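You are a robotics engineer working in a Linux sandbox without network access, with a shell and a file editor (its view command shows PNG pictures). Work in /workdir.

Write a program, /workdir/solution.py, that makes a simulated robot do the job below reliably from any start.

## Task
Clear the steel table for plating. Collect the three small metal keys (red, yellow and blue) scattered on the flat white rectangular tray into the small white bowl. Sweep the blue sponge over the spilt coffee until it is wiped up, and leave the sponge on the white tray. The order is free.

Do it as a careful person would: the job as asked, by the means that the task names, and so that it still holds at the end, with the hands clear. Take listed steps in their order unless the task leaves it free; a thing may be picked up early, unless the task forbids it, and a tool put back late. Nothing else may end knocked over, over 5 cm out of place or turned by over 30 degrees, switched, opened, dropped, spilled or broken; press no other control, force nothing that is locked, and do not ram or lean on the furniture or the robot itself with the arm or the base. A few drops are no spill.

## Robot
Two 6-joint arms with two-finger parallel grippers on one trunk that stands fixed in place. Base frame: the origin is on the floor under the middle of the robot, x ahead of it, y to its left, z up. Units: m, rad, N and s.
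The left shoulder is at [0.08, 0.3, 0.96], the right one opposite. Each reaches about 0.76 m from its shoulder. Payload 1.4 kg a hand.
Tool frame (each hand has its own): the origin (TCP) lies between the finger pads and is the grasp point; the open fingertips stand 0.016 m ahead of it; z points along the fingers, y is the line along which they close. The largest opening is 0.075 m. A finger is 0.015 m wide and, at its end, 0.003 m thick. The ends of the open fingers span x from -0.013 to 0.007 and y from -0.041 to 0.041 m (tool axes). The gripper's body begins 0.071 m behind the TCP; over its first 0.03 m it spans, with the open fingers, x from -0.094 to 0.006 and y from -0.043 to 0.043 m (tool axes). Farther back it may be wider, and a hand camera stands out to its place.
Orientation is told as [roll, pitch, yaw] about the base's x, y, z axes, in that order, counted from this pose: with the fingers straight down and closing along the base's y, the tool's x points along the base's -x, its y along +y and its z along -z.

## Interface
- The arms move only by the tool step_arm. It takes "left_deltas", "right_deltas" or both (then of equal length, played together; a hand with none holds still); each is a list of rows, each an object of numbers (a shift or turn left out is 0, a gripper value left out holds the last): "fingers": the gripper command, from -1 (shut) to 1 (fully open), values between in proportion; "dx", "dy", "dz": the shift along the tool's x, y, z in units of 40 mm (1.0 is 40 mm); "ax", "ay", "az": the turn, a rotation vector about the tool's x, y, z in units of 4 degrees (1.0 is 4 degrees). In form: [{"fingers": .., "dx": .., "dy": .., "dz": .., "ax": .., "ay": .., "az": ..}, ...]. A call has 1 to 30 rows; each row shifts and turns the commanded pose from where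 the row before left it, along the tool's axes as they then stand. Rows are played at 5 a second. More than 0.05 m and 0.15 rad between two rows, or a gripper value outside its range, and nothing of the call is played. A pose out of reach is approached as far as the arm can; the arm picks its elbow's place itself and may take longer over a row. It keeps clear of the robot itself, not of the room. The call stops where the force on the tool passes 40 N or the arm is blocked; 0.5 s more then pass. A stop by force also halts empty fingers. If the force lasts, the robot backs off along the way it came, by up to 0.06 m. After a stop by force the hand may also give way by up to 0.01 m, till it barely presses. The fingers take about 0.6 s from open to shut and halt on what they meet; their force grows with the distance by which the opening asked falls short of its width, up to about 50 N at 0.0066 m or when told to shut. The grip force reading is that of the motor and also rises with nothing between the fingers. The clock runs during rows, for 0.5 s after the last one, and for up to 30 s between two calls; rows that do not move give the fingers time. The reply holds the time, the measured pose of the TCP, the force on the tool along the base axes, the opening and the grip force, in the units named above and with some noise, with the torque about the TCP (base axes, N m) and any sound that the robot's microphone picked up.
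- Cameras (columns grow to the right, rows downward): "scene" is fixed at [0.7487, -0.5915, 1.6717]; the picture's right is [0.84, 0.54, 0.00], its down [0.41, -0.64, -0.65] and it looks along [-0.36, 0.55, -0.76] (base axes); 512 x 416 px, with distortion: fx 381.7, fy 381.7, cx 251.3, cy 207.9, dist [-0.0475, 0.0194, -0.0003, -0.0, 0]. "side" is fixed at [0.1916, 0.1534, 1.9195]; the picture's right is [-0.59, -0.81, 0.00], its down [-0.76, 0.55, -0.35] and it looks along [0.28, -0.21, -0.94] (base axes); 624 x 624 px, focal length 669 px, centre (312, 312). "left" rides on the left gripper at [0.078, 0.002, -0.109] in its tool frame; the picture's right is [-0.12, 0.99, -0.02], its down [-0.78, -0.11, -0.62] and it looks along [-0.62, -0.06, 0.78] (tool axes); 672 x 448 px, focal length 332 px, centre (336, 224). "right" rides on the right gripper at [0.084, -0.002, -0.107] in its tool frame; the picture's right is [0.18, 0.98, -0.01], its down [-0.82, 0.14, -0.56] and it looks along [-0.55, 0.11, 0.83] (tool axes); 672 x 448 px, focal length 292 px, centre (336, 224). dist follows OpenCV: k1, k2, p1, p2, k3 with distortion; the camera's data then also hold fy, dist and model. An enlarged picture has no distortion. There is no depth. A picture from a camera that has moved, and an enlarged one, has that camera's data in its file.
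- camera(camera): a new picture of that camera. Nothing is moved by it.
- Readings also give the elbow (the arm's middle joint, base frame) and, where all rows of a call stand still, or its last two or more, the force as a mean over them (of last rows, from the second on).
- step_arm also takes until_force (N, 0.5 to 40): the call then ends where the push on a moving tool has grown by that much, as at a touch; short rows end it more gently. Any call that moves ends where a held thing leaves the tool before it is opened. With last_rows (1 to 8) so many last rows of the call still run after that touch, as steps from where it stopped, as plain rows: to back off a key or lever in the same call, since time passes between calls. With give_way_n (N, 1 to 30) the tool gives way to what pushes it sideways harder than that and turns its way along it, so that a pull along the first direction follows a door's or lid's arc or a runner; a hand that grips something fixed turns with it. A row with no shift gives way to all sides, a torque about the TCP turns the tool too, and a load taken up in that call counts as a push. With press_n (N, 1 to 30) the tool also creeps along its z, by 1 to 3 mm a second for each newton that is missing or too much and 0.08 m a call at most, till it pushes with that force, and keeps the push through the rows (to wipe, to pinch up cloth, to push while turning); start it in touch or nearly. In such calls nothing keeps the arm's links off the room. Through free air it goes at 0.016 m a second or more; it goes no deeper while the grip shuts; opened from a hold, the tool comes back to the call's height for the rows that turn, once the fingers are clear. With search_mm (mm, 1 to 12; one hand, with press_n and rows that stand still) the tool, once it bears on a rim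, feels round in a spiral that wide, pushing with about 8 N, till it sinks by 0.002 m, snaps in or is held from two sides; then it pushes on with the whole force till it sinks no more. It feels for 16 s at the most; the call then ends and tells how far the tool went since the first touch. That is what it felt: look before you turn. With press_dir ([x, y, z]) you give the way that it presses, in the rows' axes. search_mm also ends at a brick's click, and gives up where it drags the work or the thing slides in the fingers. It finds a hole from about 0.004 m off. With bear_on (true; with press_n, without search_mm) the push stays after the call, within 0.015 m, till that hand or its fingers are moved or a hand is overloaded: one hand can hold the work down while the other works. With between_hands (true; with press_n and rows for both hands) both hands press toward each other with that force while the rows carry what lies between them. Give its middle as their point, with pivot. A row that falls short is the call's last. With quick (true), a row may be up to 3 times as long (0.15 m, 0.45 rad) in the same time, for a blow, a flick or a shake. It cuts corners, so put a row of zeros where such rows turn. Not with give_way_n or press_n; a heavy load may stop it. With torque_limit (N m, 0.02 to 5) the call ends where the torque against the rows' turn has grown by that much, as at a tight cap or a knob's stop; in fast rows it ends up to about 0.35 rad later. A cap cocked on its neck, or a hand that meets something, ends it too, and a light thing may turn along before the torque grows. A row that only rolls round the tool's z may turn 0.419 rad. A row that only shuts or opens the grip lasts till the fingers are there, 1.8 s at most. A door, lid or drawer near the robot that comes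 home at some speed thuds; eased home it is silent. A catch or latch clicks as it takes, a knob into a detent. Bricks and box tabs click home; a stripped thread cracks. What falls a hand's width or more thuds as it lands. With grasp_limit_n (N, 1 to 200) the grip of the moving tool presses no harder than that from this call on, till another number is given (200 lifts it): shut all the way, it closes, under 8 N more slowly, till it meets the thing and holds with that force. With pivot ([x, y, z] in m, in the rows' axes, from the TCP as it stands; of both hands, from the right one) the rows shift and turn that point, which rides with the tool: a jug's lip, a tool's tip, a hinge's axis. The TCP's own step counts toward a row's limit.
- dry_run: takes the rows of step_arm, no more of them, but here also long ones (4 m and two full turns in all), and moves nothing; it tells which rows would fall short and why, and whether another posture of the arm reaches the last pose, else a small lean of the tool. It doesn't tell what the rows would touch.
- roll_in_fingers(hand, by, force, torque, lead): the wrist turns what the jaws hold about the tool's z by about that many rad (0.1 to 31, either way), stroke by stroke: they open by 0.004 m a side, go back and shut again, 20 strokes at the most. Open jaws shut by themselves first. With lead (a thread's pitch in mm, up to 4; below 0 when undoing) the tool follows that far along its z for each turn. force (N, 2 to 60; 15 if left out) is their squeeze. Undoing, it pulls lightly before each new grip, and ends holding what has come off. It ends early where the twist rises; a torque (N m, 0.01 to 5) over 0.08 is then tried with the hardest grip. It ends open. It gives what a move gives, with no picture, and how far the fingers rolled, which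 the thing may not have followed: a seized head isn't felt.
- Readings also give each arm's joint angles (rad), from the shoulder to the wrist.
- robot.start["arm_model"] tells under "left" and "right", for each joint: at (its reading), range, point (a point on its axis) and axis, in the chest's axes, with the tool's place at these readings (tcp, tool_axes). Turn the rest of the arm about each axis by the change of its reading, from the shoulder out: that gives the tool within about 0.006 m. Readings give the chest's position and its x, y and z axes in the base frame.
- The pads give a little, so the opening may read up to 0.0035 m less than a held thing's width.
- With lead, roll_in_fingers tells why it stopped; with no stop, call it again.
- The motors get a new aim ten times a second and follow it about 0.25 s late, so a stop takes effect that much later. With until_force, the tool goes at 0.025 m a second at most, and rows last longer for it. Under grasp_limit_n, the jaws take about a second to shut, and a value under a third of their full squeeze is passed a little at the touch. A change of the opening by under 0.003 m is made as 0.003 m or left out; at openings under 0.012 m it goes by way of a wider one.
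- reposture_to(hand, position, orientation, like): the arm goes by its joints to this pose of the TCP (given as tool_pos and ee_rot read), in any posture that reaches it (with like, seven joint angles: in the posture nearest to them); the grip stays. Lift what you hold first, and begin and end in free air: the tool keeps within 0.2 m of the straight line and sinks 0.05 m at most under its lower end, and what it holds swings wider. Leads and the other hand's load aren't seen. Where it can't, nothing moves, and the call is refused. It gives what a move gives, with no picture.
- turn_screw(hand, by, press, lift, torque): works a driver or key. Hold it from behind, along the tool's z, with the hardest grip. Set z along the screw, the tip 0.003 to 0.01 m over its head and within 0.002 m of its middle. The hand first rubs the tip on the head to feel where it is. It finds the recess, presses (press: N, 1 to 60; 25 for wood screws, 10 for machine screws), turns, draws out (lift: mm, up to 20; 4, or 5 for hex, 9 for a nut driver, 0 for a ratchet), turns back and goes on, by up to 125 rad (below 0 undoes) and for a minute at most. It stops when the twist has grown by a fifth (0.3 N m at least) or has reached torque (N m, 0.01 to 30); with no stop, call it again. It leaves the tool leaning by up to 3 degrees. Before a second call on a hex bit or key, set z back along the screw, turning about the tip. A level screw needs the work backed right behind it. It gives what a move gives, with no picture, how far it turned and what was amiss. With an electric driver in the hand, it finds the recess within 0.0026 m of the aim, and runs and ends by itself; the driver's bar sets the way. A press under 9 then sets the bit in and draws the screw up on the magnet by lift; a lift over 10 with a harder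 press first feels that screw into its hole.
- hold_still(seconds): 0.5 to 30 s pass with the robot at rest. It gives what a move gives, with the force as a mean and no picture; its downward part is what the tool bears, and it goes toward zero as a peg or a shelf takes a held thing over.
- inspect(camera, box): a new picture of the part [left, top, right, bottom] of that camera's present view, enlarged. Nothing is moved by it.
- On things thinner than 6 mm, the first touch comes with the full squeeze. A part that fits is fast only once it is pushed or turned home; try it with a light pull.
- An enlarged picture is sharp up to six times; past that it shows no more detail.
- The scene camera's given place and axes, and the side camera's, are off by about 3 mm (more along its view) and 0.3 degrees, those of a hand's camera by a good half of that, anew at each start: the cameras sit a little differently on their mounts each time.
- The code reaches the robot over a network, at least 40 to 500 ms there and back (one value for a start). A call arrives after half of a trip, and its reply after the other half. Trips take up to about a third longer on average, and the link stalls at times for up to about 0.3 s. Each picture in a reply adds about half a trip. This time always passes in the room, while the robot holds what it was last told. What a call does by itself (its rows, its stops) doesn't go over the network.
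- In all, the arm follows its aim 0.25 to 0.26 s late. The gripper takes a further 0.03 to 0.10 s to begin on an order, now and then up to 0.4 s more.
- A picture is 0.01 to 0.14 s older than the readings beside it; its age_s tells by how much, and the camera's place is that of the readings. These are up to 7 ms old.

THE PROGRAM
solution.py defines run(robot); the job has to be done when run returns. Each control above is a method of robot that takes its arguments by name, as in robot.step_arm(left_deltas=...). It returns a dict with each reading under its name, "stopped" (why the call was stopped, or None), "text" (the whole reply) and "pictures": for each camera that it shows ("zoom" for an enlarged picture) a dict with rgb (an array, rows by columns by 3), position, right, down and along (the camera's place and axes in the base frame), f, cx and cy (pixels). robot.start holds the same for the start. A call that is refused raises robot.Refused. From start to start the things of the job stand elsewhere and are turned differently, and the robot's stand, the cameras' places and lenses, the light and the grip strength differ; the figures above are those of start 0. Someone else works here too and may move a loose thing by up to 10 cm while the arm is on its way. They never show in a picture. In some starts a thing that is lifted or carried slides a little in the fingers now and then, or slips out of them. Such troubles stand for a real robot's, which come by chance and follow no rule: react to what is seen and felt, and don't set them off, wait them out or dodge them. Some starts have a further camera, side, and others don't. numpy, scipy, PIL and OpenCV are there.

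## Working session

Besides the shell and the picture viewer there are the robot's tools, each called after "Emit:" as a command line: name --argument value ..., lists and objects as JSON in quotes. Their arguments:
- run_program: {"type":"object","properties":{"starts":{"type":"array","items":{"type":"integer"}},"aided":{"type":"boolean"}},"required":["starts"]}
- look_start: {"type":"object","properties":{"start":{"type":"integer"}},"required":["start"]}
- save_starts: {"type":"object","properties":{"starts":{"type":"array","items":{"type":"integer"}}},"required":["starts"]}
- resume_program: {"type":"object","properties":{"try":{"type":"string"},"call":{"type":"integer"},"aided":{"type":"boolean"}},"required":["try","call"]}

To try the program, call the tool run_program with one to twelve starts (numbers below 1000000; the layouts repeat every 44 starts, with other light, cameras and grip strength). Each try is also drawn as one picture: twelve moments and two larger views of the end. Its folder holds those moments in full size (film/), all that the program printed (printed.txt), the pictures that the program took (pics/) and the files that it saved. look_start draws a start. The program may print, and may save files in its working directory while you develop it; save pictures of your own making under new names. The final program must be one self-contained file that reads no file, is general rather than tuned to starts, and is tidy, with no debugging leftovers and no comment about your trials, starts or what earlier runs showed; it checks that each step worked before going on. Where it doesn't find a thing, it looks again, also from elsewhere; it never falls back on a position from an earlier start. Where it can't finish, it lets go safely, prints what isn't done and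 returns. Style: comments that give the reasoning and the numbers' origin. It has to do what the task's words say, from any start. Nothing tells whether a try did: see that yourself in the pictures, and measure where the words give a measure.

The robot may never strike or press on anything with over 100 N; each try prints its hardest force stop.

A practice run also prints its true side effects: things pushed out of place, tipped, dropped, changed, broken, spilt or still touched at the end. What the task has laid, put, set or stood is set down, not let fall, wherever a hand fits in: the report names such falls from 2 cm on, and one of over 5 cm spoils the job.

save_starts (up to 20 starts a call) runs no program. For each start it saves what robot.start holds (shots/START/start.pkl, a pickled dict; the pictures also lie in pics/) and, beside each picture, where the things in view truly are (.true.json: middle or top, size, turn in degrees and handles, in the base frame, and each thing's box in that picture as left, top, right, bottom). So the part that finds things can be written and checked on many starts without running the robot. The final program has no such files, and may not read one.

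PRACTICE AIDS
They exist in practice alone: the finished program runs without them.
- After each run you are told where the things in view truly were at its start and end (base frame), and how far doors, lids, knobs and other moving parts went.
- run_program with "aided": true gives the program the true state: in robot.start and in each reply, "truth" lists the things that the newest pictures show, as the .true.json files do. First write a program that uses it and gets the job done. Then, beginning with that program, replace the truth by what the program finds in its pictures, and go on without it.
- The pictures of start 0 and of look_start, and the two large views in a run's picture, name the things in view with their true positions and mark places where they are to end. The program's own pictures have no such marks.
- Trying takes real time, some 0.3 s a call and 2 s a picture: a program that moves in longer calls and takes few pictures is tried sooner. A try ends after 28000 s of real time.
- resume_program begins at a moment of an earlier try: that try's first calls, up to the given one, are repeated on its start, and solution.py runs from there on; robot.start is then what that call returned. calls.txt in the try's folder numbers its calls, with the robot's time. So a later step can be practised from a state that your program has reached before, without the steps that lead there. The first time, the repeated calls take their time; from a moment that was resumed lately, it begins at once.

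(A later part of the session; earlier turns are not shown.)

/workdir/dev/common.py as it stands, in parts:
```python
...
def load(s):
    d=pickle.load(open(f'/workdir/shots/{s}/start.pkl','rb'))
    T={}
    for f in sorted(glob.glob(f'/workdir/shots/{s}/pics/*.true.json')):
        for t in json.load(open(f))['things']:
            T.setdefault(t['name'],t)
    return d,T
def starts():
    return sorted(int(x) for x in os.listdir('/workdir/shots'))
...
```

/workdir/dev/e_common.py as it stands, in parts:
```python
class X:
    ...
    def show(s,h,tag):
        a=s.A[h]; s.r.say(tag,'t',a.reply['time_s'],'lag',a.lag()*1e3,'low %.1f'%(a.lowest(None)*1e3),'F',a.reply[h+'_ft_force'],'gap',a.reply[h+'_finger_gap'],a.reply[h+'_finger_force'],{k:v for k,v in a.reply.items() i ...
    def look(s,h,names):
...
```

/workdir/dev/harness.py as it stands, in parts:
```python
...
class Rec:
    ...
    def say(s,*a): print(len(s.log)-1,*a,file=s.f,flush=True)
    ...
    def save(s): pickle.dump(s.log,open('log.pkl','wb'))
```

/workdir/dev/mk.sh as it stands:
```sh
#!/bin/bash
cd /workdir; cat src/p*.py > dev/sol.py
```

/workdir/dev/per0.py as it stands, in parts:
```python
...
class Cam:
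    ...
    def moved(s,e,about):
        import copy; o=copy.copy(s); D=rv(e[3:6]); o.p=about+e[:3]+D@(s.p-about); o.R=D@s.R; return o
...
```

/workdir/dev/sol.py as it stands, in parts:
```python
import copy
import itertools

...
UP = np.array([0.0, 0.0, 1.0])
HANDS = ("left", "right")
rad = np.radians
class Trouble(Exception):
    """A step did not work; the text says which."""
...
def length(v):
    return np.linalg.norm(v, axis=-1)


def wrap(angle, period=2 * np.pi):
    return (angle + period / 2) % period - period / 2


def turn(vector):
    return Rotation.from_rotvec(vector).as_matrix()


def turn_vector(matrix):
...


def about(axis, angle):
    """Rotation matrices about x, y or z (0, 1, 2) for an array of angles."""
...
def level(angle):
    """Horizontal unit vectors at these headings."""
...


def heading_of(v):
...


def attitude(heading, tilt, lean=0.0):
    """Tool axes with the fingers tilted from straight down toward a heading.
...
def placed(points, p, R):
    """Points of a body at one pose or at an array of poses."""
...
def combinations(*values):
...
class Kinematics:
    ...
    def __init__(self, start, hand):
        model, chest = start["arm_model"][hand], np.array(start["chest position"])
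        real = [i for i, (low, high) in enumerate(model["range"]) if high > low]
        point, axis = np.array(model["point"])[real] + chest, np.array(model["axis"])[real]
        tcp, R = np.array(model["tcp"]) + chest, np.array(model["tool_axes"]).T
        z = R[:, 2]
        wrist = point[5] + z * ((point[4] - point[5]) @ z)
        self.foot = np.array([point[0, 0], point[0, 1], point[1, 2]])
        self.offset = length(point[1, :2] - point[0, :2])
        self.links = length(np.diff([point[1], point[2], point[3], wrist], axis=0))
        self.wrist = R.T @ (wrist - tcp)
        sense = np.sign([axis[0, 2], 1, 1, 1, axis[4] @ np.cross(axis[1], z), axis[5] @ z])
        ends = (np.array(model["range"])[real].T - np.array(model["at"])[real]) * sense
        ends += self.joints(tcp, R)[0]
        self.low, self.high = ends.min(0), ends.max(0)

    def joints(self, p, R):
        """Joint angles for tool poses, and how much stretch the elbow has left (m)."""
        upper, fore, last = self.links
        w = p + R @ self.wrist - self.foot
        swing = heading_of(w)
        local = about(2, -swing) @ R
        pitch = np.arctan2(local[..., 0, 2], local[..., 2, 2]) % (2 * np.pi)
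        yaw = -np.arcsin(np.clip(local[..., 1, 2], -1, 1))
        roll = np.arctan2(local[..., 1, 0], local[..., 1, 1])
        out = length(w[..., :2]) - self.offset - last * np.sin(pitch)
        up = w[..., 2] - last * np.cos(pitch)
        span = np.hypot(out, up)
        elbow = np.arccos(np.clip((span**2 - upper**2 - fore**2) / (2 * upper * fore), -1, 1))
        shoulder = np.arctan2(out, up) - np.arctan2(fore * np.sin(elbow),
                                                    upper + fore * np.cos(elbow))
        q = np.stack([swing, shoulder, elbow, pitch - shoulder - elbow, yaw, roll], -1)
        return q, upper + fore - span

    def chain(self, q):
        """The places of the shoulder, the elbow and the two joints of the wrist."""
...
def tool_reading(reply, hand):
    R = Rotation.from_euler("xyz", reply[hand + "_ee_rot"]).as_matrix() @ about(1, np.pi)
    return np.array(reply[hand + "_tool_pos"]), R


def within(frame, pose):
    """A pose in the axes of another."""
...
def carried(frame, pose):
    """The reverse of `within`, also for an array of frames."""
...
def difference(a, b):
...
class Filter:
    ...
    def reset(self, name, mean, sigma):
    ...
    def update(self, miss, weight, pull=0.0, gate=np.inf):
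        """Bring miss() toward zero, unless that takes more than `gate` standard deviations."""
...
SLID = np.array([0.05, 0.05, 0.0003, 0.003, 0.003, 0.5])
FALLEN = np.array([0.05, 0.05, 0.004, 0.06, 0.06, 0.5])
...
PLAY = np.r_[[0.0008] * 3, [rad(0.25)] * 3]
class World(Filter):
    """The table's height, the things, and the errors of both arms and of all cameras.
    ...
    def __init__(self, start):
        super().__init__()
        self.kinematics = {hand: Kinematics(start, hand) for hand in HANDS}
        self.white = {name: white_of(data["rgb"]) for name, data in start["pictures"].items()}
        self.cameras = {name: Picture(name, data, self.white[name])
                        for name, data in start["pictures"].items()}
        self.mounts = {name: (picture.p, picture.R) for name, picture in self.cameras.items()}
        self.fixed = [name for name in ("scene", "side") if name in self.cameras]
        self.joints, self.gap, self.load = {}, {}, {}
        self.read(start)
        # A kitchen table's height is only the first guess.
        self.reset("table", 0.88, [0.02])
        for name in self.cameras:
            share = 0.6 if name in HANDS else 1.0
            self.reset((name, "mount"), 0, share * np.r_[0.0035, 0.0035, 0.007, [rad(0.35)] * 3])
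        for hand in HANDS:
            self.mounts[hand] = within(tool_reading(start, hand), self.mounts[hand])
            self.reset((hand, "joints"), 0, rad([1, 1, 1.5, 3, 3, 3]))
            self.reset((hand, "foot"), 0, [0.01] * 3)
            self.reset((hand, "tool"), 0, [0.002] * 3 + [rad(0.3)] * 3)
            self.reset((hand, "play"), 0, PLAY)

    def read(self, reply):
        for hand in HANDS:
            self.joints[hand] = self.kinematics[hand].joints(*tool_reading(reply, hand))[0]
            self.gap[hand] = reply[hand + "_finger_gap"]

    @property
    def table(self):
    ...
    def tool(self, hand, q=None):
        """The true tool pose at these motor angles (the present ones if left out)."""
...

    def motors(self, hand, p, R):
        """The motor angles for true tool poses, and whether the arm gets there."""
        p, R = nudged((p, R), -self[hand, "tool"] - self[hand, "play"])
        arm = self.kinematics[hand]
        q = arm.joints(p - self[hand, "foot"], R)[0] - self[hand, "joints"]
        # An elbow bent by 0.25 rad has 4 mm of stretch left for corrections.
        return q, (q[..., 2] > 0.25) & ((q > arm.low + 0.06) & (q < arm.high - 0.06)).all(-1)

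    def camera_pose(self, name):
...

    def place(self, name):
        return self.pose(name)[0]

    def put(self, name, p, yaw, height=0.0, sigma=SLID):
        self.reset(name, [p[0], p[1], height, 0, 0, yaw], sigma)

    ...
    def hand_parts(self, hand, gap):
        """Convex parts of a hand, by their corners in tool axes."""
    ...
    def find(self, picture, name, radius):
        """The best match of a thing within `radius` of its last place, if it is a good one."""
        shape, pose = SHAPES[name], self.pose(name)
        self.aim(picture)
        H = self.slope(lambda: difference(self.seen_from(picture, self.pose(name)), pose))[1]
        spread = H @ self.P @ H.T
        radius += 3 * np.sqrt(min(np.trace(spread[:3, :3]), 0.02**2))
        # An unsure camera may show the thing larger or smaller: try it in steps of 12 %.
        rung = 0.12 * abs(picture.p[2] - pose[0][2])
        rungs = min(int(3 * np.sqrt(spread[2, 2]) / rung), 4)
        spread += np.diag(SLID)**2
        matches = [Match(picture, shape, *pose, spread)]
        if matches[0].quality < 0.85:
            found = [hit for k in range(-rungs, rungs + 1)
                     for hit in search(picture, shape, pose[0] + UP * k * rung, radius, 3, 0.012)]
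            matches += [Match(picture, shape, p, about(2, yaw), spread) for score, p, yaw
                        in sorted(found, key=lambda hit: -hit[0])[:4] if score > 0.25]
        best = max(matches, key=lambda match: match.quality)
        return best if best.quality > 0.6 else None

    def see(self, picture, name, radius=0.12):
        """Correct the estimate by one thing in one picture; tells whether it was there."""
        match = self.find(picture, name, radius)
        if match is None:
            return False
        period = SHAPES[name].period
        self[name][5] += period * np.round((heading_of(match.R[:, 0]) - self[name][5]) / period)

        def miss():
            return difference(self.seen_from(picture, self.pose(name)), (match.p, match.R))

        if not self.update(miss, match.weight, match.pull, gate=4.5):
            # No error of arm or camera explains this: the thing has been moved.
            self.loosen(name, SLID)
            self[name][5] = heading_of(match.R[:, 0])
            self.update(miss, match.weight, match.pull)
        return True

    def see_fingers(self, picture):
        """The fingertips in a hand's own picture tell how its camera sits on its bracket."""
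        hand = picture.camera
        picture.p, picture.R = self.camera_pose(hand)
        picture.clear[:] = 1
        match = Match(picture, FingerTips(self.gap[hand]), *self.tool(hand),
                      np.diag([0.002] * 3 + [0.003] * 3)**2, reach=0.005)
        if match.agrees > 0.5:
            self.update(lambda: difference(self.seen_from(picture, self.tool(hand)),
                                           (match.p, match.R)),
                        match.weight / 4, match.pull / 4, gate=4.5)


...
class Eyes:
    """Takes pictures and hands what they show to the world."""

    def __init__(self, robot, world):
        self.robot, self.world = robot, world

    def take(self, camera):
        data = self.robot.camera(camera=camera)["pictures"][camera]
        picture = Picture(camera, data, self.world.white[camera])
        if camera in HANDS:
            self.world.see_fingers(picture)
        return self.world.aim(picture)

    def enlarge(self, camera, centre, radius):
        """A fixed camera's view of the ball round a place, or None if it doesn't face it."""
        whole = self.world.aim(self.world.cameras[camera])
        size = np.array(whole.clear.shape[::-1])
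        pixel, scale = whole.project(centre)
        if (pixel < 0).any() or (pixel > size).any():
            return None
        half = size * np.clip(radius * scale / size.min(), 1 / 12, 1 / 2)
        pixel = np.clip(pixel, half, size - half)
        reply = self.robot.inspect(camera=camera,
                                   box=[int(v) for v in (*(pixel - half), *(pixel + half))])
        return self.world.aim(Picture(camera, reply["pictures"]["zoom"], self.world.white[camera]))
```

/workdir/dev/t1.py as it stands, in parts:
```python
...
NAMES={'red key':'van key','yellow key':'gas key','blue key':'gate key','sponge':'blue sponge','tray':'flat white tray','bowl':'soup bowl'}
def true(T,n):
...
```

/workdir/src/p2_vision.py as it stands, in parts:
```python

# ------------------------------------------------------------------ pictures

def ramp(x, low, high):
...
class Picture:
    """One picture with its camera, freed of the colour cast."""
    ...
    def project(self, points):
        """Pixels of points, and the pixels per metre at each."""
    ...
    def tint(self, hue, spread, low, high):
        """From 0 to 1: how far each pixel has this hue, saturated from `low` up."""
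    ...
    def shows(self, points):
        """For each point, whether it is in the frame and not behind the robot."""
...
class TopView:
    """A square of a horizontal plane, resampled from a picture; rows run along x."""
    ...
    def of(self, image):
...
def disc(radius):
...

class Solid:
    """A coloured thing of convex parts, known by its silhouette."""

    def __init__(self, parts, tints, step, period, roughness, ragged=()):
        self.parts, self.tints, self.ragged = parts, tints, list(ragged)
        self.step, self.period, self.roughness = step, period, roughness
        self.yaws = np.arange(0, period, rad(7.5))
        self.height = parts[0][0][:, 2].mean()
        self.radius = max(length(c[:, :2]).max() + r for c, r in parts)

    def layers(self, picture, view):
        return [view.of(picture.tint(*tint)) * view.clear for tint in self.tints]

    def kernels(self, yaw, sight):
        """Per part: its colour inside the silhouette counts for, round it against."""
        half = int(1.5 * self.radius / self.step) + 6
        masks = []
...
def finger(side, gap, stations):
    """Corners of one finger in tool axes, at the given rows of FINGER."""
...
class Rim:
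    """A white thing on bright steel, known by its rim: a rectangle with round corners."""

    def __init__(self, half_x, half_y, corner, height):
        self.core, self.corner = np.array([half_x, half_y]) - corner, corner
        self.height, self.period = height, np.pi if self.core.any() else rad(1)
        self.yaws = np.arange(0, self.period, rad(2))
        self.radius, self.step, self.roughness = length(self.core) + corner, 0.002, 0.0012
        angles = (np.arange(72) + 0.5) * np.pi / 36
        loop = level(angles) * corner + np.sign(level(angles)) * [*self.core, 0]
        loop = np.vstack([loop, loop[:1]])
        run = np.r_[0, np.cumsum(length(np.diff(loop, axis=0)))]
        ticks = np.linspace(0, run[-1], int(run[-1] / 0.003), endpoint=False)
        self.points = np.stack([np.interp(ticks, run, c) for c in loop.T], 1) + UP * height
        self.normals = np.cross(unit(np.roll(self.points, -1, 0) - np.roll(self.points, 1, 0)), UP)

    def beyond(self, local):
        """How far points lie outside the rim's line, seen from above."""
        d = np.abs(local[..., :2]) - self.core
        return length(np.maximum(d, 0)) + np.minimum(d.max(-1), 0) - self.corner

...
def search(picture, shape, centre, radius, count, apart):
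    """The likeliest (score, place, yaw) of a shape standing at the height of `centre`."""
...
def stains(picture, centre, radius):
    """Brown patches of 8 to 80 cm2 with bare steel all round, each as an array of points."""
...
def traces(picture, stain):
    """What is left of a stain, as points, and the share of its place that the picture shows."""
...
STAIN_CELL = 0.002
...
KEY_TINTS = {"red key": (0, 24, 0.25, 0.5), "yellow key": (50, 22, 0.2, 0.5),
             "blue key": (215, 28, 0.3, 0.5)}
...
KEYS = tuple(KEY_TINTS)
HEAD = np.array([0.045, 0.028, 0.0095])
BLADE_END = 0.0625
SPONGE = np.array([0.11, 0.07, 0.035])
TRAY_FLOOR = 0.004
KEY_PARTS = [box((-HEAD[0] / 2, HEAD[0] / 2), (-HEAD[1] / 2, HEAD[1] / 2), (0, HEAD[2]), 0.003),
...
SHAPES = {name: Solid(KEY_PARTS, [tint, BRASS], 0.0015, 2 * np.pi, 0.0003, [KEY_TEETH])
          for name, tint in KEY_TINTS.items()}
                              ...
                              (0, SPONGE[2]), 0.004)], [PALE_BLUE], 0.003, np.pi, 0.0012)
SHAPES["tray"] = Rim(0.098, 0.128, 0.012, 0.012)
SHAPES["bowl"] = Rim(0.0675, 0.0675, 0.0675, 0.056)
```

```bash
cd /workdir && python - <<'E'
s=open('src/p2_vision.py').read()
s=s.replace('''class Solid:
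''','''def filled(corners, step):
    """Points at most `step` apart throughout a part with eight corners."""
    points = corners.reshape(2, 2, 2, 3)
    for _ in range(3):
        count = int(length(points[1] - points[0]).max() / step) + 2
        points = np.moveaxis(np.linspace(points[0], points[1], count), 0, 2)
    return points.reshape(-1, 3)


class Solid:
''')
s=s.replace('''        self.radius = max(length(c[:, :2]).max() + r for c, r in parts)
''','''        self.radius = max(length(c[:, :2]).max() + r for c, r in parts)
        self.points = np.vstack([filled(c + r * np.sign(c - c.mean(0)), self.radius / 8)
                                 for c, r in parts])

    def distance(self, local):
        return np.min([length(local - np.clip(local, c.min(0), c.max(0))) - r
                       for c, r in self.parts + self.ragged], 0)
''')
s=s.replace('''    def __init__(self, half_x, half_y, corner, height):
''','''    def __init__(self, half_x, half_y, corner, wall):
        """`wall` is its section, from the foot up: how far outside the rim, and how high."""
        self.wall, height = np.array(wall), wall[-1][1] + 0.002
''')
s=s.replace('''    def layers(self, picture, view):
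        """Directions''','''    def distance(self, local):
        section = np.stack([self.beyond(local), local[..., 2]], -1)
        gaps = []
        for start, run in zip(self.wall, np.diff(self.wall, axis=0)):
            along = np.clip((section - start) @ run / (run @ run), 0, 1)
            gaps.append(length(section - start - along[..., None] * run))
        return np.min(gaps, 0) - 0.0025

    def layers(self, picture, view):
        """Directions''')
s=s.replace("Rim(0.098, 0.128, 0.012, 0.012)","Rim(0.098, 0.128, 0.012, [(0, -0.01), (0, 0.01)])")
s=s.replace("Rim(0.0675, 0.0675, 0.0675, 0.056)","Rim(0.0675, 0.0675, 0.0675,\n                     [(-0.0675, 0.005), (-0.034, 0.005), (-0.012, 0.024), (0, 0.054)])")
s=s.replace("SPONGE = np.array([0.11, 0.07, 0.035])","SPONGE = np.array([0.11, 0.07, 0.035])")
open('src/p2_vision.py','w').write(s)

s=open('src/p3_world.py').read()
s=s.replace('''        self.joints, self.gap, self.load = {}, {}, {}
''','''        self.joints, self.gap, self.squeeze = {}, {}, {}
        self.standing = set()  # the things whose place on the table or the tray is known
        self.load = {}  # per hand: the thing that it holds, and its pose in the tool's axes
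''')
s=s.replace('''            self.gap[hand] = reply[hand + "_finger_gap"]
''','''            self.gap[hand] = reply[hand + "_finger_gap"]
            self.squeeze[hand] = reply[hand + "_finger_force"]
''')
a=s.index("    def put(self"); b=s.index("    def beyond(self")
s=s[:a]+'''    def floor(self, p):
        """The point under p on the tray, or beside the tray on the table."""
        on_tray = "tray" in self.standing and self.beyond("tray", p) < 0
        return np.array([p[0], p[1], self.table + TRAY_FLOOR * on_tray])

    def put(self, name, p, yaw, flat=False):
        """Begin a thing's estimate anew. A key or the sponge may lie on an edge."""
        loose = isinstance(SHAPES[name], Solid)
        height = self.floor(p)[2] - self.table if loose else 0
        self.reset(name, [p[0], p[1], height, 0, 0, yaw], FALLEN if loose and not flat else SLID)

'''+s[b:]
a=s.index("        if not self.update(miss, match.weight"); b=s.index("    def see_fingers")
s=s[:a]+'''        if not self.update(miss, match.weight, match.pull, gate=4.5):
            # No error of arm or camera explains this: the thing has been moved.
            if match.quality < 0.72:
                return False
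            self.put(name, match.p, heading_of(match.R[:, 0]))
            if not self.update(miss, match.weight, match.pull, gate=6):
                return False
        self.standing.add(name)
        return True

'''+s[b:]
s=s.replace('''        period = SHAPES[name].period
''','''        period = SHAPES[name].period if name in self.standing else 1e-3
''')
s=s.replace("return best if best.quality > 0.6 else None","return best if best.quality > (0.6 if name in self.standing else 0.68) else None")
s=s.replace('''    def motors(self, hand, p, R):
        """The motor angles for true tool poses, and whether the arm gets there."""''','''    def motors(self, hand, p, R, spare=0.06):
        """The motor angles for true tool poses, and whether `spare` rad remain at each joint."""''')
s=s.replace('''        # An elbow bent by 0.25 rad has 4 mm of stretch left for corrections.
        return q, (q[..., 2] > 0.25) & ((q > arm.low + 0.06) & (q < arm.high - 0.06)).all(-1)''','''        return q, ((q > arm.low + spare) & (q < arm.high - spare)).all(-1)''')
open('src/p3_world.py','w').write(s)
s=open('src/p1_arm.py').read()
s=s.replace('''        self.low, self.high = ends.min(0), ends.max(0)
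''','''        self.low, self.high = ends.min(0) + 0.01, ends.max(0) - 0.01
        self.low[2] = 0.2  # the elbow stays bent, 3 mm short of the stretched arm
''').replace("self.joints(tcp, R)[0]","self.joints(tcp, R)").replace('''"""Joint angles for tool poses, and how much stretch the elbow has left (m)."""''','''"""Joint angles for tool poses; too far a pose gives a straight elbow."""''').replace('''        q = np.stack([swing, shoulder, elbow, pitch - shoulder - elbow, yaw, roll], -1)
        return q, upper + fore - span''','''        return np.stack([swing, shoulder, elbow, pitch - shoulder - elbow, yaw, roll], -1)''')
open('src/p1_arm.py','w').write(s)
s=open('src/p3_world.py').read()
s=s.replace("joints(*tool_reading(reply, hand))[0]","joints(*tool_reading(reply, hand))").replace('''self[hand, "foot"], R)[0] -''','''self[hand, "foot"], R) -''')
open('src/p3_world.py','w').write(s)
E
cat > src/p4_motion.py <<'E'


# -------------------------------------------------------------------- moving

OPEN = 0.075
# Hand and load cross the table this high: over the bowl and the stacked plates
# (65 mm), with room for the arm's sag.
CROSSING = 0.08
FAST, SLOW = 0.028, 0.008  # metres a row
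# Friction stops the tool up to this far short of its goal. The soft arm presses with
# about 0.7 N for each millimetre more that it is sent into something.
FRICTION = 0.008


class Arm:
    """Drives one arm along paths of motor angles, which it sends as rows of step_arm."""

    def __init__(self, robot, world, hand):
        self.robot, self.world, self.hand = robot, world, hand
        self.kinematics = world.kinematics[hand]
        self.gap, self.goal, self.trim = world.gap[hand], world.joints[hand], np.zeros(6)
        self.command = self.kinematics.pose(self.goal)
        # At home the hand is drawn in and up from where it began, clear of the table.
        swing = self.goal[0]
        self.home = self.kinematics.joints(self.kinematics.foot + 0.24 * level(swing) + 0.06 * UP,
                                           attitude(swing, rad(10)))

    def pose(self, q=None):
        return self.world.tool(self.hand, q)

    def radial(self, p):
        """The distance and the heading of a place from this arm's foot."""
        d = p - self.kinematics.foot
        return length(d[..., :2]), heading_of(d)

    def tilt_for(self, p):
        """The least tilt of the hand with which it reaches a place."""
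        tilts = rad(np.arange(0, 76))
        reached = self.world.motors(self.hand, p, attitude(self.radial(p)[1], tilts))[1]
        return tilts[reached].min(initial=tilts[-1])

    def holds(self):
        """Whether the load is still there: the fingers squeeze, yet aren't shut."""
        return (self.hand in self.world.load and self.world.gap[self.hand] > 0.002
                and self.world.squeeze[self.hand] > 2.5)

    def row(self, q, gap):
        pose = self.kinematics.pose(q)
        shift, R = within(self.command, pose)
        self.command = pose
        values = [*(shift / 0.04), *(turn_vector(R) / rad(4)), np.clip(2 * gap / OPEN - 1, -1, 1)]
        return dict(zip(("dx", "dy", "dz", "ax", "ay", "az", "fingers"),
                        np.round(values, 7).tolist()))

    def play(self, path, gaps):
        """One row for each set of motor angles; any stop but a false alarm is a Trouble."""
        path = np.clip(path, self.kinematics.low, self.kinematics.high)
        self.world.reset((self.hand, "play"), 0.8 * self.world[self.hand, "play"], PLAY)
        done = 0
        while done < len(path):
            part = path[done:done + 30]
            rows = [self.row(q, gap) for q, gap in zip(part, gaps[done:])]
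            reply = self.robot.step_arm(**{self.hand + "_deltas": rows})
            self.world.read(reply)
            why = reply["stopped"] or "".join(name for name in reply if "out of reach" in name)
            if not why:
                done += len(part)
                continue
            # After a stop the robot takes the measured pose as the commanded one.
            here = self.world.joints[self.hand]
            self.command = self.kinematics.pose(here)
            if "left the tool" not in why or not self.holds():
                self.goal, self.trim = here, np.zeros(6)
                raise Trouble(f"the {self.hand} arm {why}")
            # A sponge that gives in the grip is taken for lost.
            done += max(length(part - here).argmin(), 1)

    def go(self, *goals, pace=FAST, rest=1):
        """Move through sets of motor angles, then `rest` rows for the arm to catch up."""
        path = []
        for goal in goals:
            way = length(difference(self.pose(goal), self.pose(self.goal)).reshape(2, 3))
            # A turn counts by how far it swings the wrist, 0.25 m from the TCP.
            count = int(max(way[0], 0.25 * way[1], 0.2 * np.abs(goal - self.goal).max()) / pace)
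            path += list(np.linspace(self.goal, goal, count + 2)[1:] + self.trim)
            self.goal = goal
        path += path[-1:] * rest
        self.play(path, [self.gap] * len(path))

    def set_gap(self, gap):
        """Work the fingers by 8 mm a row: at full speed they flick light things away."""
        now, self.gap = self.world.gap[self.hand], min(gap, OPEN)
        gaps = np.linspace(now, self.gap, int(abs(self.gap - now) / 0.008) + 2)[1:]
        self.play([self.goal + self.trim] * len(gaps), gaps)

    def lag(self):
        """From the goal to where the TCP has got."""
        return self.pose()[0] - self.pose(self.goal)[0]

    def settle(self, across=0.0015, height=0.005, tries=4):
        """Friction leaves the joints short of their goal: aim past it by what is missing."""
        for _ in range(tries):
            if length(self.lag()[:2]) < across and abs(self.lag()[2]) < height:
                break
            self.trim = np.clip(self.trim + self.goal - self.world.joints[self.hand], -0.04, 0.04)
            self.go(self.goal, rest=0)

    def ease(self):
        """After a touch, take back most of the push."""
        here = self.world.joints[self.hand]
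        self.goal, self.trim = here, 0.35 * (self.goal + self.trim - here)

    def raised(self, q, height):
        """The TCP straight up by `height`; a stretched arm has to tilt the hand for that."""
        p, R = self.pose(q)
        R = turn(np.outer(rad(np.arange(0, 30, 0.5)), np.cross(level(q[0]), UP))) @ R
        options, reached = self.world.motors(self.hand, p + UP * height, R, 0.02)
        by_shoulder = q - np.eye(6)[1] * height / self.radial(p)[0]
        return options[reached][0] if reached.any() else by_shoulder

    def lowest(self, q=None):
        """The height over the table of the lowest point of the hand and its load."""
        points = self.world.hand_parts(self.hand, self.world.gap[self.hand])
        if self.hand in self.world.load:
            name, grip = self.world.load[self.hand]
            points.append(placed(SHAPES[name].points, *grip))
        return placed(np.vstack(points), *self.pose(q))[:, 2].min() - self.world.table

    def above(self, q, height=CROSSING):
        for _ in range(3):
            missing = height - self.lowest(q)
            if missing < 0.002:
                break
            q = self.raised(q, missing)
        return q

    def between(self, low, high):
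        """Motor angles every 25 mm on the straight way up from one set toward another."""
        rise = self.pose(high)[0][2] - self.pose(low)[0][2]
        return [self.raised(low, h) for h in np.arange(0.025, rise - 0.01, 0.025)]

    def lift(self, height=CROSSING, pace=FAST):
        top = self.above(self.goal, height)
        self.go(*self.between(self.goal, top), top, pace=pace)

    def lower(self, goal, pace=FAST):
        self.go(*self.between(goal, self.goal)[::-1], goal, pace=pace)

    def travel(self, goal, height=CROSSING):
        """Up, across and, if the goal lies lower, down to it."""
        count = int(np.abs(goal - self.goal).max() / 0.2) + 2
        across = [self.above(q, height) for q in np.linspace(self.goal, goal, count)]
        self.goal, self.trim = self.goal + self.trim, np.zeros(6)
        self.go(*self.between(self.goal, across[0]), *across,
                *self.between(goal, across[-1])[::-1], goal)

    def go_home(self):
        if self.goal is not self.home:
            self.travel(self.home)

    def view_of(self, p):
        """Motor angles at which the hand's camera looks down on a place, past the fingers."""
        heading = self.radial(p)[1]
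        for short in np.arange(0.06, 0.6, 0.01):
            tcp = np.r_[(p - short * level(heading))[:2], self.world.table + 0.11]
            tilt = max(self.tilt_for(tcp), rad(12))
            if tilt < rad(35):
                break
        q, reached = self.world.motors(self.hand, tcp, attitude(heading, tilt))
        return q if reached else self.home
E
cat > src/p6_plan.py <<'E'


# ------------------------------------------------------------------ planning

# The middle of the pads at the height of a key, in tool axes.
PAD = np.array([-0.001, 0, 0.013])
# Ways to take a key, each also mirrored: a cost, the middle of the grip, the closing
# line's angle to the blade in degrees, and the width that the open fingers must clear.
# Across the head is best. Askew, corner to corner, lengthwise or by the blade serve
# where the rim or a neighbour is near, or the stretched arm can't turn its hand.
KEY_GRIPS = [(0.0, (0, 0), 90, 0.028), (0.2, (0.01, 0), 90, 0.028), (0.3, (-0.01, 0), 90, 0.028),
             (0.3, (0, 0), 78, 0.032), (0.7, (0, 0), 66, 0.038), (1.4, (0, 0), 56, 0.045),
             (1.8, (0, 0), 32, 0.052), (2.0, (0.038, 0), 90, 0.013), (2.6, (0, 0.006), 18, 0.051),
             (2.8, (0.04, 0), 70, 0.02), (3.0, (0.052, 0), 90, 0.013), (4.0, (0, 0.012), 0, 0.045)]
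KEY_GRIPS = [(cost, np.array([x, side * y, 0]), side * rad(angle), width)
             for cost, (x, y), angle, width in KEY_GRIPS for side in (1, -1)[:1 + (angle != 90)]]


class Choice:
    """The cheapest of the tool poses offered to it that the arm reaches without a bump."""

    def __init__(self, arm, touched):
        self.arm, self.world, self.touched = arm, arm.world, touched
        self.cost, self.pose, self.gap, self.label = np.inf, None, None, None

    def offer(self, p, R, cost, gap, load=None, label=None):
        """`load` holds further points, in tool axes, that must keep clear like fingertips."""
        q, reached = self.world.motors(self.arm.hand, p, R)
        # A wrist near its middle and an elbow not stretched leave room to correct.
        cost = cost + 0.3 * q[:, 4]**2 + 0.25 * q[:, 5]**2 + ramp(q[:, 2], 0.5, 0.25)
        order = np.flatnonzero(reached)[np.argsort(cost[reached])][:4000]
        for first in range(0, len(order), 40):
            some = order[first:first + 40]
            if cost[some[0]] >= self.cost:
                break
            total = cost[some] + self.crowding(p[some], R[some], gap, load)
            if total.min() < self.cost:
                best = some[total.argmin()]
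                self.cost, self.pose = total.min(), (p[best], R[best])
                self.gap, self.label = gap, label
        return self

    def clearance(self, points):
        gaps = [np.ones(len(points))]
        for name in self.world.standing - {self.touched}:
            p, R = self.world.pose(name)
            if length(points[:, 0] - p).min() < SHAPES[name].radius + 0.25:
                gaps.append(SHAPES[name].distance((points - p) @ R).min(1))
        return np.min(gaps, 0)

    def crowding(self, p, R, gap, load):
        def toll(room, needed, ample):
            return np.where(room < needed, np.inf, 4 * ramp(room, ample, needed)**2)

        parts = self.world.hand_parts(self.arm.hand, gap)
        fine = [filled(part, 0.007) for part in parts[:2]] + ([] if load is None else [load])
        fine += [filled(part, 0.014) for part in parts[2:4]]
        bulk = placed(np.vstack([filled(part, 0.025) for part in parts[4:]]), p, R)
        height = bulk[..., 2].min(1) - self.world.table
        # The fingertips land within 2 mm of their aim, the bulk of the hand within 6 mm.
        return (toll(self.clearance(placed(np.vstack(fine), p, R)), 0.002, 0.007)
                + toll(np.minimum(self.clearance(bulk), height), 0.006, 0.025)
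                + ramp(height, CROSSING, 0))

    def motors(self):
        if self.pose is None:
            raise Trouble(f"the {self.arm.hand} hand has no free pose for the {self.touched}")
        return self.world.motors(self.arm.hand, *self.pose)[0]


def key_grasp(arm, key, tilt, failures):
    """The best grasp of a key, with the fingertips on the floor that it lies on."""
    choice = Choice(arm, key)
    p, R = arm.world.pose(key)
    for index, (cost, middle, angle, width) in enumerate(KEY_GRIPS):
        side, tilts = combinations([-1, 1], rad(np.arange(5, 53, 2.5)))
        hands = attitude(heading_of(R[:, 0]) + angle + side * np.pi / 2, tilts)
        places = arm.world.floor(p + R @ middle) - hands @ PAD
        places[:, 2] -= ((finger(1, 0, [0]) - PAD) @ hands[:, 2].T).min(0)
        cost = cost + 1.5 * failures.count((key, index)) + ((tilts - tilt) / rad(25))**2
        for margin, risk in ((0.007, 0.0), (0.004, 1.0)):
            # Nothing else may stand where the fingertips close.
            swept = np.vstack([filled(finger(side, width + margin * k, [0, 1]), 0.007)
                               for side in (-1, 1) for k in (-1, 0.5)])
            choice.offer(places, hands, cost + risk, width + 2 * margin, swept, (key, index))
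    return choice


def sponge_grasp(arm, tilt):
    """Across the sponge's width, with the fingertips 10 mm over its underside."""
    p, R = arm.world.pose("sponge")
    side, tilts, back = combinations([0, np.pi], rad(np.arange(15, 51, 2.5)), [0, 0.012, 0.024])
    heading = heading_of(R[:, 0]) + side
    hands = attitude(heading, tilts)
    places = p + UP * 0.015 - level(heading) * back[:, None] - hands @ PAD * UP
    cost = ((tilts - tilt) / rad(6))**2 + (back / 0.016)**2
    return Choice(arm, "sponge").offer(places, hands, cost, OPEN)


def bowl_release(arm, key, grip, gap, pile):
    """The key as low, central and level in the bowl as reach and room allow."""
    bowl = arm.world.place("bowl")
    out = arm.radial(bowl)[1]
    heading, tilt, lean, short, rise = combinations(
        rad(np.arange(-60, 61, 20)), rad(np.arange(5, 71, 5)), rad(np.arange(-60, 61, 20)),
        np.arange(0, 0.045, 0.008), [0, 0.005, 0.01, 0.016, 0.024])
    hands = attitude(out + heading, tilt, lean)
    # A level key fits from 22 mm up, and each key in the bowl adds its thickness.
    height = np.minimum(0.028 + 0.007 * pile + rise, 0.058)
    middle = grip[0] + grip[1] @ KEY_MIDDLE
    places = bowl + UP * height[:, None] - level(out) * short[:, None] - hands @ middle
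    slant = np.arccos(np.clip((hands @ grip[1])[:, 2, 2], -1, 1))
    cost = rise / 0.005 + (short / 0.014)**2 + (slant / rad(22))**2
    return Choice(arm, key).offer(places, hands, cost, gap, placed(SHAPES[key].points, *grip))


def tray_release(arm, name, grip, gap, taker=None):
    """A thing flat on the tray: near its middle, or where the arm `taker` gets at it well."""
    world, shape = arm.world, SHAPES[name]
    x, y, yaw, pitch = combinations(np.arange(-0.07, 0.071, 0.01), np.arange(-0.1, 0.101, 0.01),
                                    rad(np.arange(0, 360, 15)), rad([0, 8]))
    spots = placed(np.stack([x, y, 0 * x + TRAY_FLOOR], 1), *world.pose("tray"))
    hands = about(2, yaw) @ grip[1].T @ about(1, -pitch)
    corners = np.vstack([c + r * np.sign(c - c.mean(0)) for c, r in shape.parts])
    outline = placed(corners, spots, hands @ grip[1])
    spots[:, 2] += spots[:, 2] - outline[..., 2].min(1)
    room = -world.beyond("tray", outline).max(1)
    cost = np.where(room < 0.008, np.inf, 4 * ramp(room, 0.03, 0.008)**2) + pitch / rad(4)
    if taker:
        distance, heading = taker.radial(spots)
        cost += 12 * ramp(distance, 0.55, 0.75) + 2 * np.abs(np.sin(yaw - heading))
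    else:
        cost += np.hypot(x, y) / 0.05
    return Choice(arm, name).offer(spots - hands @ grip[0], hands, cost, gap,
                                   placed(shape.points, *grip))
E
cat > src/p5_eyes.py <<'E'


# ------------------------------------------------------------------- looking

class Eyes:
    """Takes pictures and hands what they show to the world."""

    def __init__(self, robot, world, arms):
        self.robot, self.world, self.arms = robot, world, arms

    def take(self, camera):
        data = self.robot.camera(camera=camera)["pictures"][camera]
        picture = Picture(camera, data, self.world.white[camera])
        if camera in HANDS and camera not in self.world.load:
            self.world.see_fingers(picture)
        return self.world.aim(picture)

    def enlarged(self, centre, radius, cameras=None):
        """The ball round a place, from each fixed camera in turn that sees much of it."""
        for camera in cameras or self.world.fixed:
            whole = self.world.aim(self.world.cameras[camera])
            if whole.shows(centre + 0.45 * radius * level(np.arange(12) * np.pi / 6)).mean() < 0.3:
                continue
            size = np.array(whole.clear.shape[::-1])
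            pixel, scale = whole.project(centre)
            half = size * np.clip(radius * scale / size.min(), 1 / 12, 0.49)
            pixel = np.clip(pixel, half, size - half)
            reply = self.robot.inspect(camera=camera,
                                       box=[int(v) for v in (*(pixel - half), *(pixel + half))])
            yield self.world.aim(Picture(camera, reply["pictures"]["zoom"],
                                         self.world.white[camera]))

    def overviews(self):
        """Whole pictures from ever new places: the arms at home, then each swung inward."""
        for arm in self.arms.values():
            arm.go_home()
        yield from map(self.take, self.world.fixed + list(HANDS))
        for arm, inward in zip(self.arms.values(), (-1, 1)):
            arm.travel(np.r_[inward * rad(35), arm.home[1:]])
            yield from map(self.take, self.world.fixed + [arm.hand])
            arm.go_home()

    def look(self, hand, *names):
        """Which of these things the hand's camera shows now."""
        picture = self.take(hand)
        return [name for name in names if self.world.see(picture, name)]

    def check(self, name):
        """Whether a fixed camera shows a thing at or near its last place."""
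        pictures = self.enlarged(self.world.place(name), SHAPES[name].radius + 0.08)
        return any(self.world.see(picture, name) for picture in pictures)

    def hunt(self, name, centre, radius):
        """Find a thing whose place is not known: the likeliest places, each enlarged."""
        world, shape = self.world, SHAPES[name]
        world.standing.discard(name)
        for picture in self.overviews():
            for score, p, yaw in search(picture, shape, world.floor(centre), radius, 3, 0.05):
                if score < 0.27:
                    break
                world.put(name, p, yaw)
                closer = ([picture] if picture.camera in HANDS else
                          self.enlarged(p, shape.radius + 0.04, [picture.camera]))
                if any(world.see(view, name, 0.04) for view in closer):
                    return True
        return False

    def in_bowl(self, key, picture):
        """Whether a patch of the key's colour, wider than a blade, shows within the bowl's rim."""
        rim = self.world.place("bowl") + UP * SHAPES["bowl"].height
        view = TopView(picture, rim, 0.07, 0.001)
        colour = ((view.of(picture.tint(*KEY_TINTS[key])) > 0.7) & view.clear
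                  & (self.world.beyond("bowl", view.points) < -0.003))
        nearer = (picture.p[2] - rim[2]) / (picture.p[2] - rim[2] + 0.035)
        return cv2.erode(colour.astype(np.uint8), disc(max(round(6.5 * nearer), 3))).any()
E
cat > src/p7_job.py <<'E'


# ------------------------------------------------------------------- the job

SPONGE_GAP = 0.04  # squeezes the sponge with about 7 N


class Job:
    """Keys first, so that the tray is free for the sponge afterwards."""

    def __init__(self, robot):
        self.troubles = (Trouble, robot.Refused)
        self.world = World(robot.start)
        self.arms = {hand: Arm(robot, self.world, hand) for hand in HANDS}
        self.eyes = Eyes(robot, self.world, self.arms)
        self.collected, self.lost, self.failures = [], [], []
        self.early_views, self.stain, self.wiped, self.sponge_left = [], None, False, False

    def use(self, hand):
        """One arm works at a time; the other waits at home."""
        for arm in self.arms.values():
            if arm.hand != hand:
                arm.go_home()
        return self.arms[hand]

    def persist(self, step, done, tries):
        """Repeat a step until it is done, clearing the hands after each mishap."""
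        for _ in range(tries):
            if done():
                break
            try:
                step()
            except self.troubles as trouble:
                print(f"Trying again: {trouble}.")
                self.clear_hands()
        return done()

    def clear_hands(self):
        """Set down what a hand still holds, open it and take it home."""
        for arm in sorted(self.arms.values(), key=lambda arm: arm.goal is arm.home):
            for step in (self.set_on_tray, self.set_down_here, self.withdraw, self.withdraw):
                try:
                    if arm.holds() != (step == self.withdraw):
                        step(arm)
                except self.troubles as trouble:
                    print(f"While clearing the hands: {trouble}.")

    def withdraw(self, arm):
        if self.world.load.pop(arm.hand, None):
            arm.set_gap(self.world.gap[arm.hand] + 0.015)
        arm.go_home()

    # -- finding

    def middle(self):
        """The middle of what the arms reach."""
        return np.array([0.35, 0, self.world.table])

    def survey(self):
        world, eyes = self.world, self.eyes
        if "tray" not in world.standing:
            # The tray is faint in a whole picture, so a key leads to it.
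            key = next((key for key in KEYS[::-1] if eyes.hunt(key, self.middle(), 0.7)), None)
            if not (key and eyes.hunt("tray", world.place(key), 0.15)
                    or eyes.hunt("tray", self.middle(), 0.6)):
                raise Trouble("the tray isn't to be seen")
            world.standing.discard(key)
        tray = world.place("tray")
        for picture in eyes.enlarged(tray, 0.16):
            for key in KEYS:
                if key not in world.standing:
                    world.put(key, tray, 0, flat=True)
                world.see(picture, key, 0.16)
        if "bowl" not in world.standing:
            eyes.hunt("bowl", tray, 0.45)
        if "sponge" in world.standing or eyes.hunt("sponge", self.middle(), 0.75):
            # The coffee is pictured now, before anything can come to cover it.
            self.early_views = list(eyes.enlarged(world.place("sponge"), 0.2))

    def need(self, name, radius=0.6):
        """Make sure of a thing's place, hunting for it if it has gone from there."""
        if name in self.world.standing and self.eyes.check(name):
            return
        if not self.eyes.hunt(name, self.world.place("tray"), radius):
            raise Trouble(f"the {name} isn't to be seen")

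    def find_key_again(self, key):
        """A key that has left the fingers or its place lies in the bowl or somewhere else."""
        self.need("bowl")
        if any(self.eyes.in_bowl(key, picture)
               for picture in self.eyes.enlarged(self.world.place("bowl"), 0.1)):
            self.collected.append(key)
        elif not self.eyes.hunt(key, self.world.place("tray"), 0.55):
            arm = self.use(self.nearest("bowl").hand)
            arm.travel(arm.view_of(self.world.place("bowl")))
            seen = self.eyes.in_bowl(key, self.eyes.take(arm.hand))
            (self.collected if seen else self.lost).append(key)

    def nearest(self, name):
        return min(self.arms.values(), key=lambda arm: arm.radial(self.world.place(name))[0])

    # -- picking up and setting down

    def approach(self, arm, name, plan, hover):
        """Bring the open hand to `hover` over its grasp of a thing, by its own camera.

        The thing may be moved at any time, so the last picture is taken from just
        above it and has to agree with the plan. Gives the plan and the grasp's angles.
        """
        world = self.world

        def look():
            near = [other for other in (*KEYS, "tray") if other in world.standing - {name}
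                    and length(world.place(other) - world.place(name)) < 0.2]
            if name not in self.eyes.look(arm.hand, name, *near) and not self.eyes.check(name):
                world.standing.discard(name)
                raise Trouble(f"the {name} is not where it was")

        arm.travel(arm.view_of(world.place(name)))
        # Without this a thing moved meanwhile would be taken for an error of the arm.
        self.eyes.check(name)
        look()
        for _ in range(4):
            choice = plan()
            goal, grasp = choice.motors(), within(world.upright(name), choice.pose)
            arm.gap = choice.gap
            arm.travel(arm.raised(goal, hover))
            look()
            aim = carried(world.upright(name), grasp)
            goal, reached = world.motors(arm.hand, *aim, spare=0.0)
            shift, twist = length(difference(aim, choice.pose).reshape(2, 3))
            if reached and shift < 0.012 and twist < rad(10):
                arm.go(arm.raised(goal, hover - 0.004), pace=SLOW, rest=0)
                arm.settle()
                return choice, goal
        raise Trouble(f"the hand doesn't get over the {name}")

    def grip(self, arm, name, gap):
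        world = self.world
        world.load[arm.hand] = name, within(arm.pose(), world.pose(name))
        world.standing.discard(name)
        arm.set_gap(gap)
        if not arm.holds():
            raise Trouble(f"the fingers missed the {name}")

    def check_load(self, arm):
        if not arm.holds():
            raise Trouble(f"the {self.world.load[arm.hand][0]} has slipped out")

    def release_gap(self, arm):
        sponge = self.world.load[arm.hand][0] == "sponge"
        return OPEN if sponge else self.world.gap[arm.hand] + 0.012

    def let_go(self, arm):
        self.check_load(arm)
        arm.ease()
        arm.set_gap(self.release_gap(arm))
        name, grip = self.world.load.pop(arm.hand)
        p, R = carried(arm.pose(), grip)
        self.world.put(name, p, heading_of(R[:, 0]))
        arm.lift(pace=2 * SLOW)

    def carry_over(self, arm, target, plan, height):
        """Carry the load over its place in the bowl or on the tray, until that stays put."""
        for _ in range(5):
            before = self.world.place(target)
            arm.travel(arm.above(plan().motors(), height), height)
            self.check_load(arm)
            if not (self.eyes.look(arm.hand, target) or self.eyes.check(target)):
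                arm.travel(arm.above(arm.view_of(before)))
                if not self.eyes.look(arm.hand, target):
                    self.need(target)
                arm.travel(arm.above(plan().motors(), height), height)
            if length(self.world.place(target) - before) < 0.008:
                return plan().motors()
        raise Trouble(f"the {target} keeps moving")

    def set_on_tray(self, arm, taker=None):
        name, grip = self.world.load[arm.hand]
        gap = self.release_gap(arm)
        goal = self.carry_over(arm, "tray", lambda: tray_release(arm, name, grip, gap, taker),
                               CROSSING)
        arm.travel(arm.raised(goal, 0.015))
        arm.go(arm.raised(goal, -FRICTION), pace=SLOW)
        self.let_go(arm)
        return self.eyes.look(arm.hand, name) or self.eyes.check(name)

    def set_down_here(self, arm):
        arm.lower(arm.raised(arm.goal, -arm.lowest(arm.goal)), SLOW)
        self.let_go(arm)

    # -- keys

    def keys_left(self):
        return [key for key in KEYS if key not in self.collected + self.lost]

    def move_a_key(self):
        world = self.world
        for key in set(self.keys_left()) - world.standing:
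            self.find_key_again(key)
        if "bowl" not in world.standing:
            self.need("bowl")
        # An arm that doesn't reach the bowl lays the key where the other one gets it.
        # It needs a long reach for that, and so a well tilted hand.
        taker = self.nearest("bowl")
        options = []
        for key, arm in itertools.product(self.keys_left(), self.arms.values()):
            relay = arm is not taker and arm.radial(world.place("bowl"))[0] > 0.66
            tilt = rad(42) if relay else np.clip(arm.tilt_for(world.place("bowl")), *rad([20, 40]))
            plan = functools.partial(key_grasp, arm, key, tilt, self.failures)
            options.append((plan().cost + 5 * relay, key, arm, relay, plan))
        if not options:
            return
        _, key, arm, relay, plan = min(options, key=lambda option: option[0])
        self.pick_key(self.use(arm.hand), key, plan)
        if relay:
            self.set_on_tray(arm, taker)
        else:
            self.put_in_bowl(arm, key)

    def pick_key(self, arm, key, plan):
        world = self.world
        choice, goal = self.approach(arm, key, plan, 0.022)
        self.failures.append(choice.label)
        # The fingertips go down till they stand on the floor beside the key.
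        arm.go(arm.raised(goal, -FRICTION), pace=SLOW)
        if arm.pose()[0][2] - arm.pose(goal)[0][2] > 0.002:
            arm.go(arm.raised(goal, -FRICTION - 0.006), pace=SLOW)
        if arm.pose()[0][2] - arm.pose(goal)[0][2] > 0.0055:
            raise Trouble(f"a finger came down on something beside the {key}")
        arm.ease()
        self.grip(arm, key, 0.0)
        _, middle, angle, width = KEY_GRIPS[choice.label[1]]
        if world.gap[arm.hand] < 0.5 * min(width, HEAD[1]) - 0.004:
            arm.set_gap(choice.gap)
            raise Trouble(f"the fingers hold something too thin for the {key}")
        if world.gap[arm.hand] < HEAD[1] + 0.003:
            # Taken askew, the key has turned square to the fingers.
            p, R = world.load[arm.hand][1]
            square = R @ about(2, wrap(angle - np.pi / 2, np.pi))
            world.load[arm.hand] = key, (p + (R - square) @ middle, square)
        arm.go(arm.raised(arm.goal, 0.025), pace=SLOW, rest=0)
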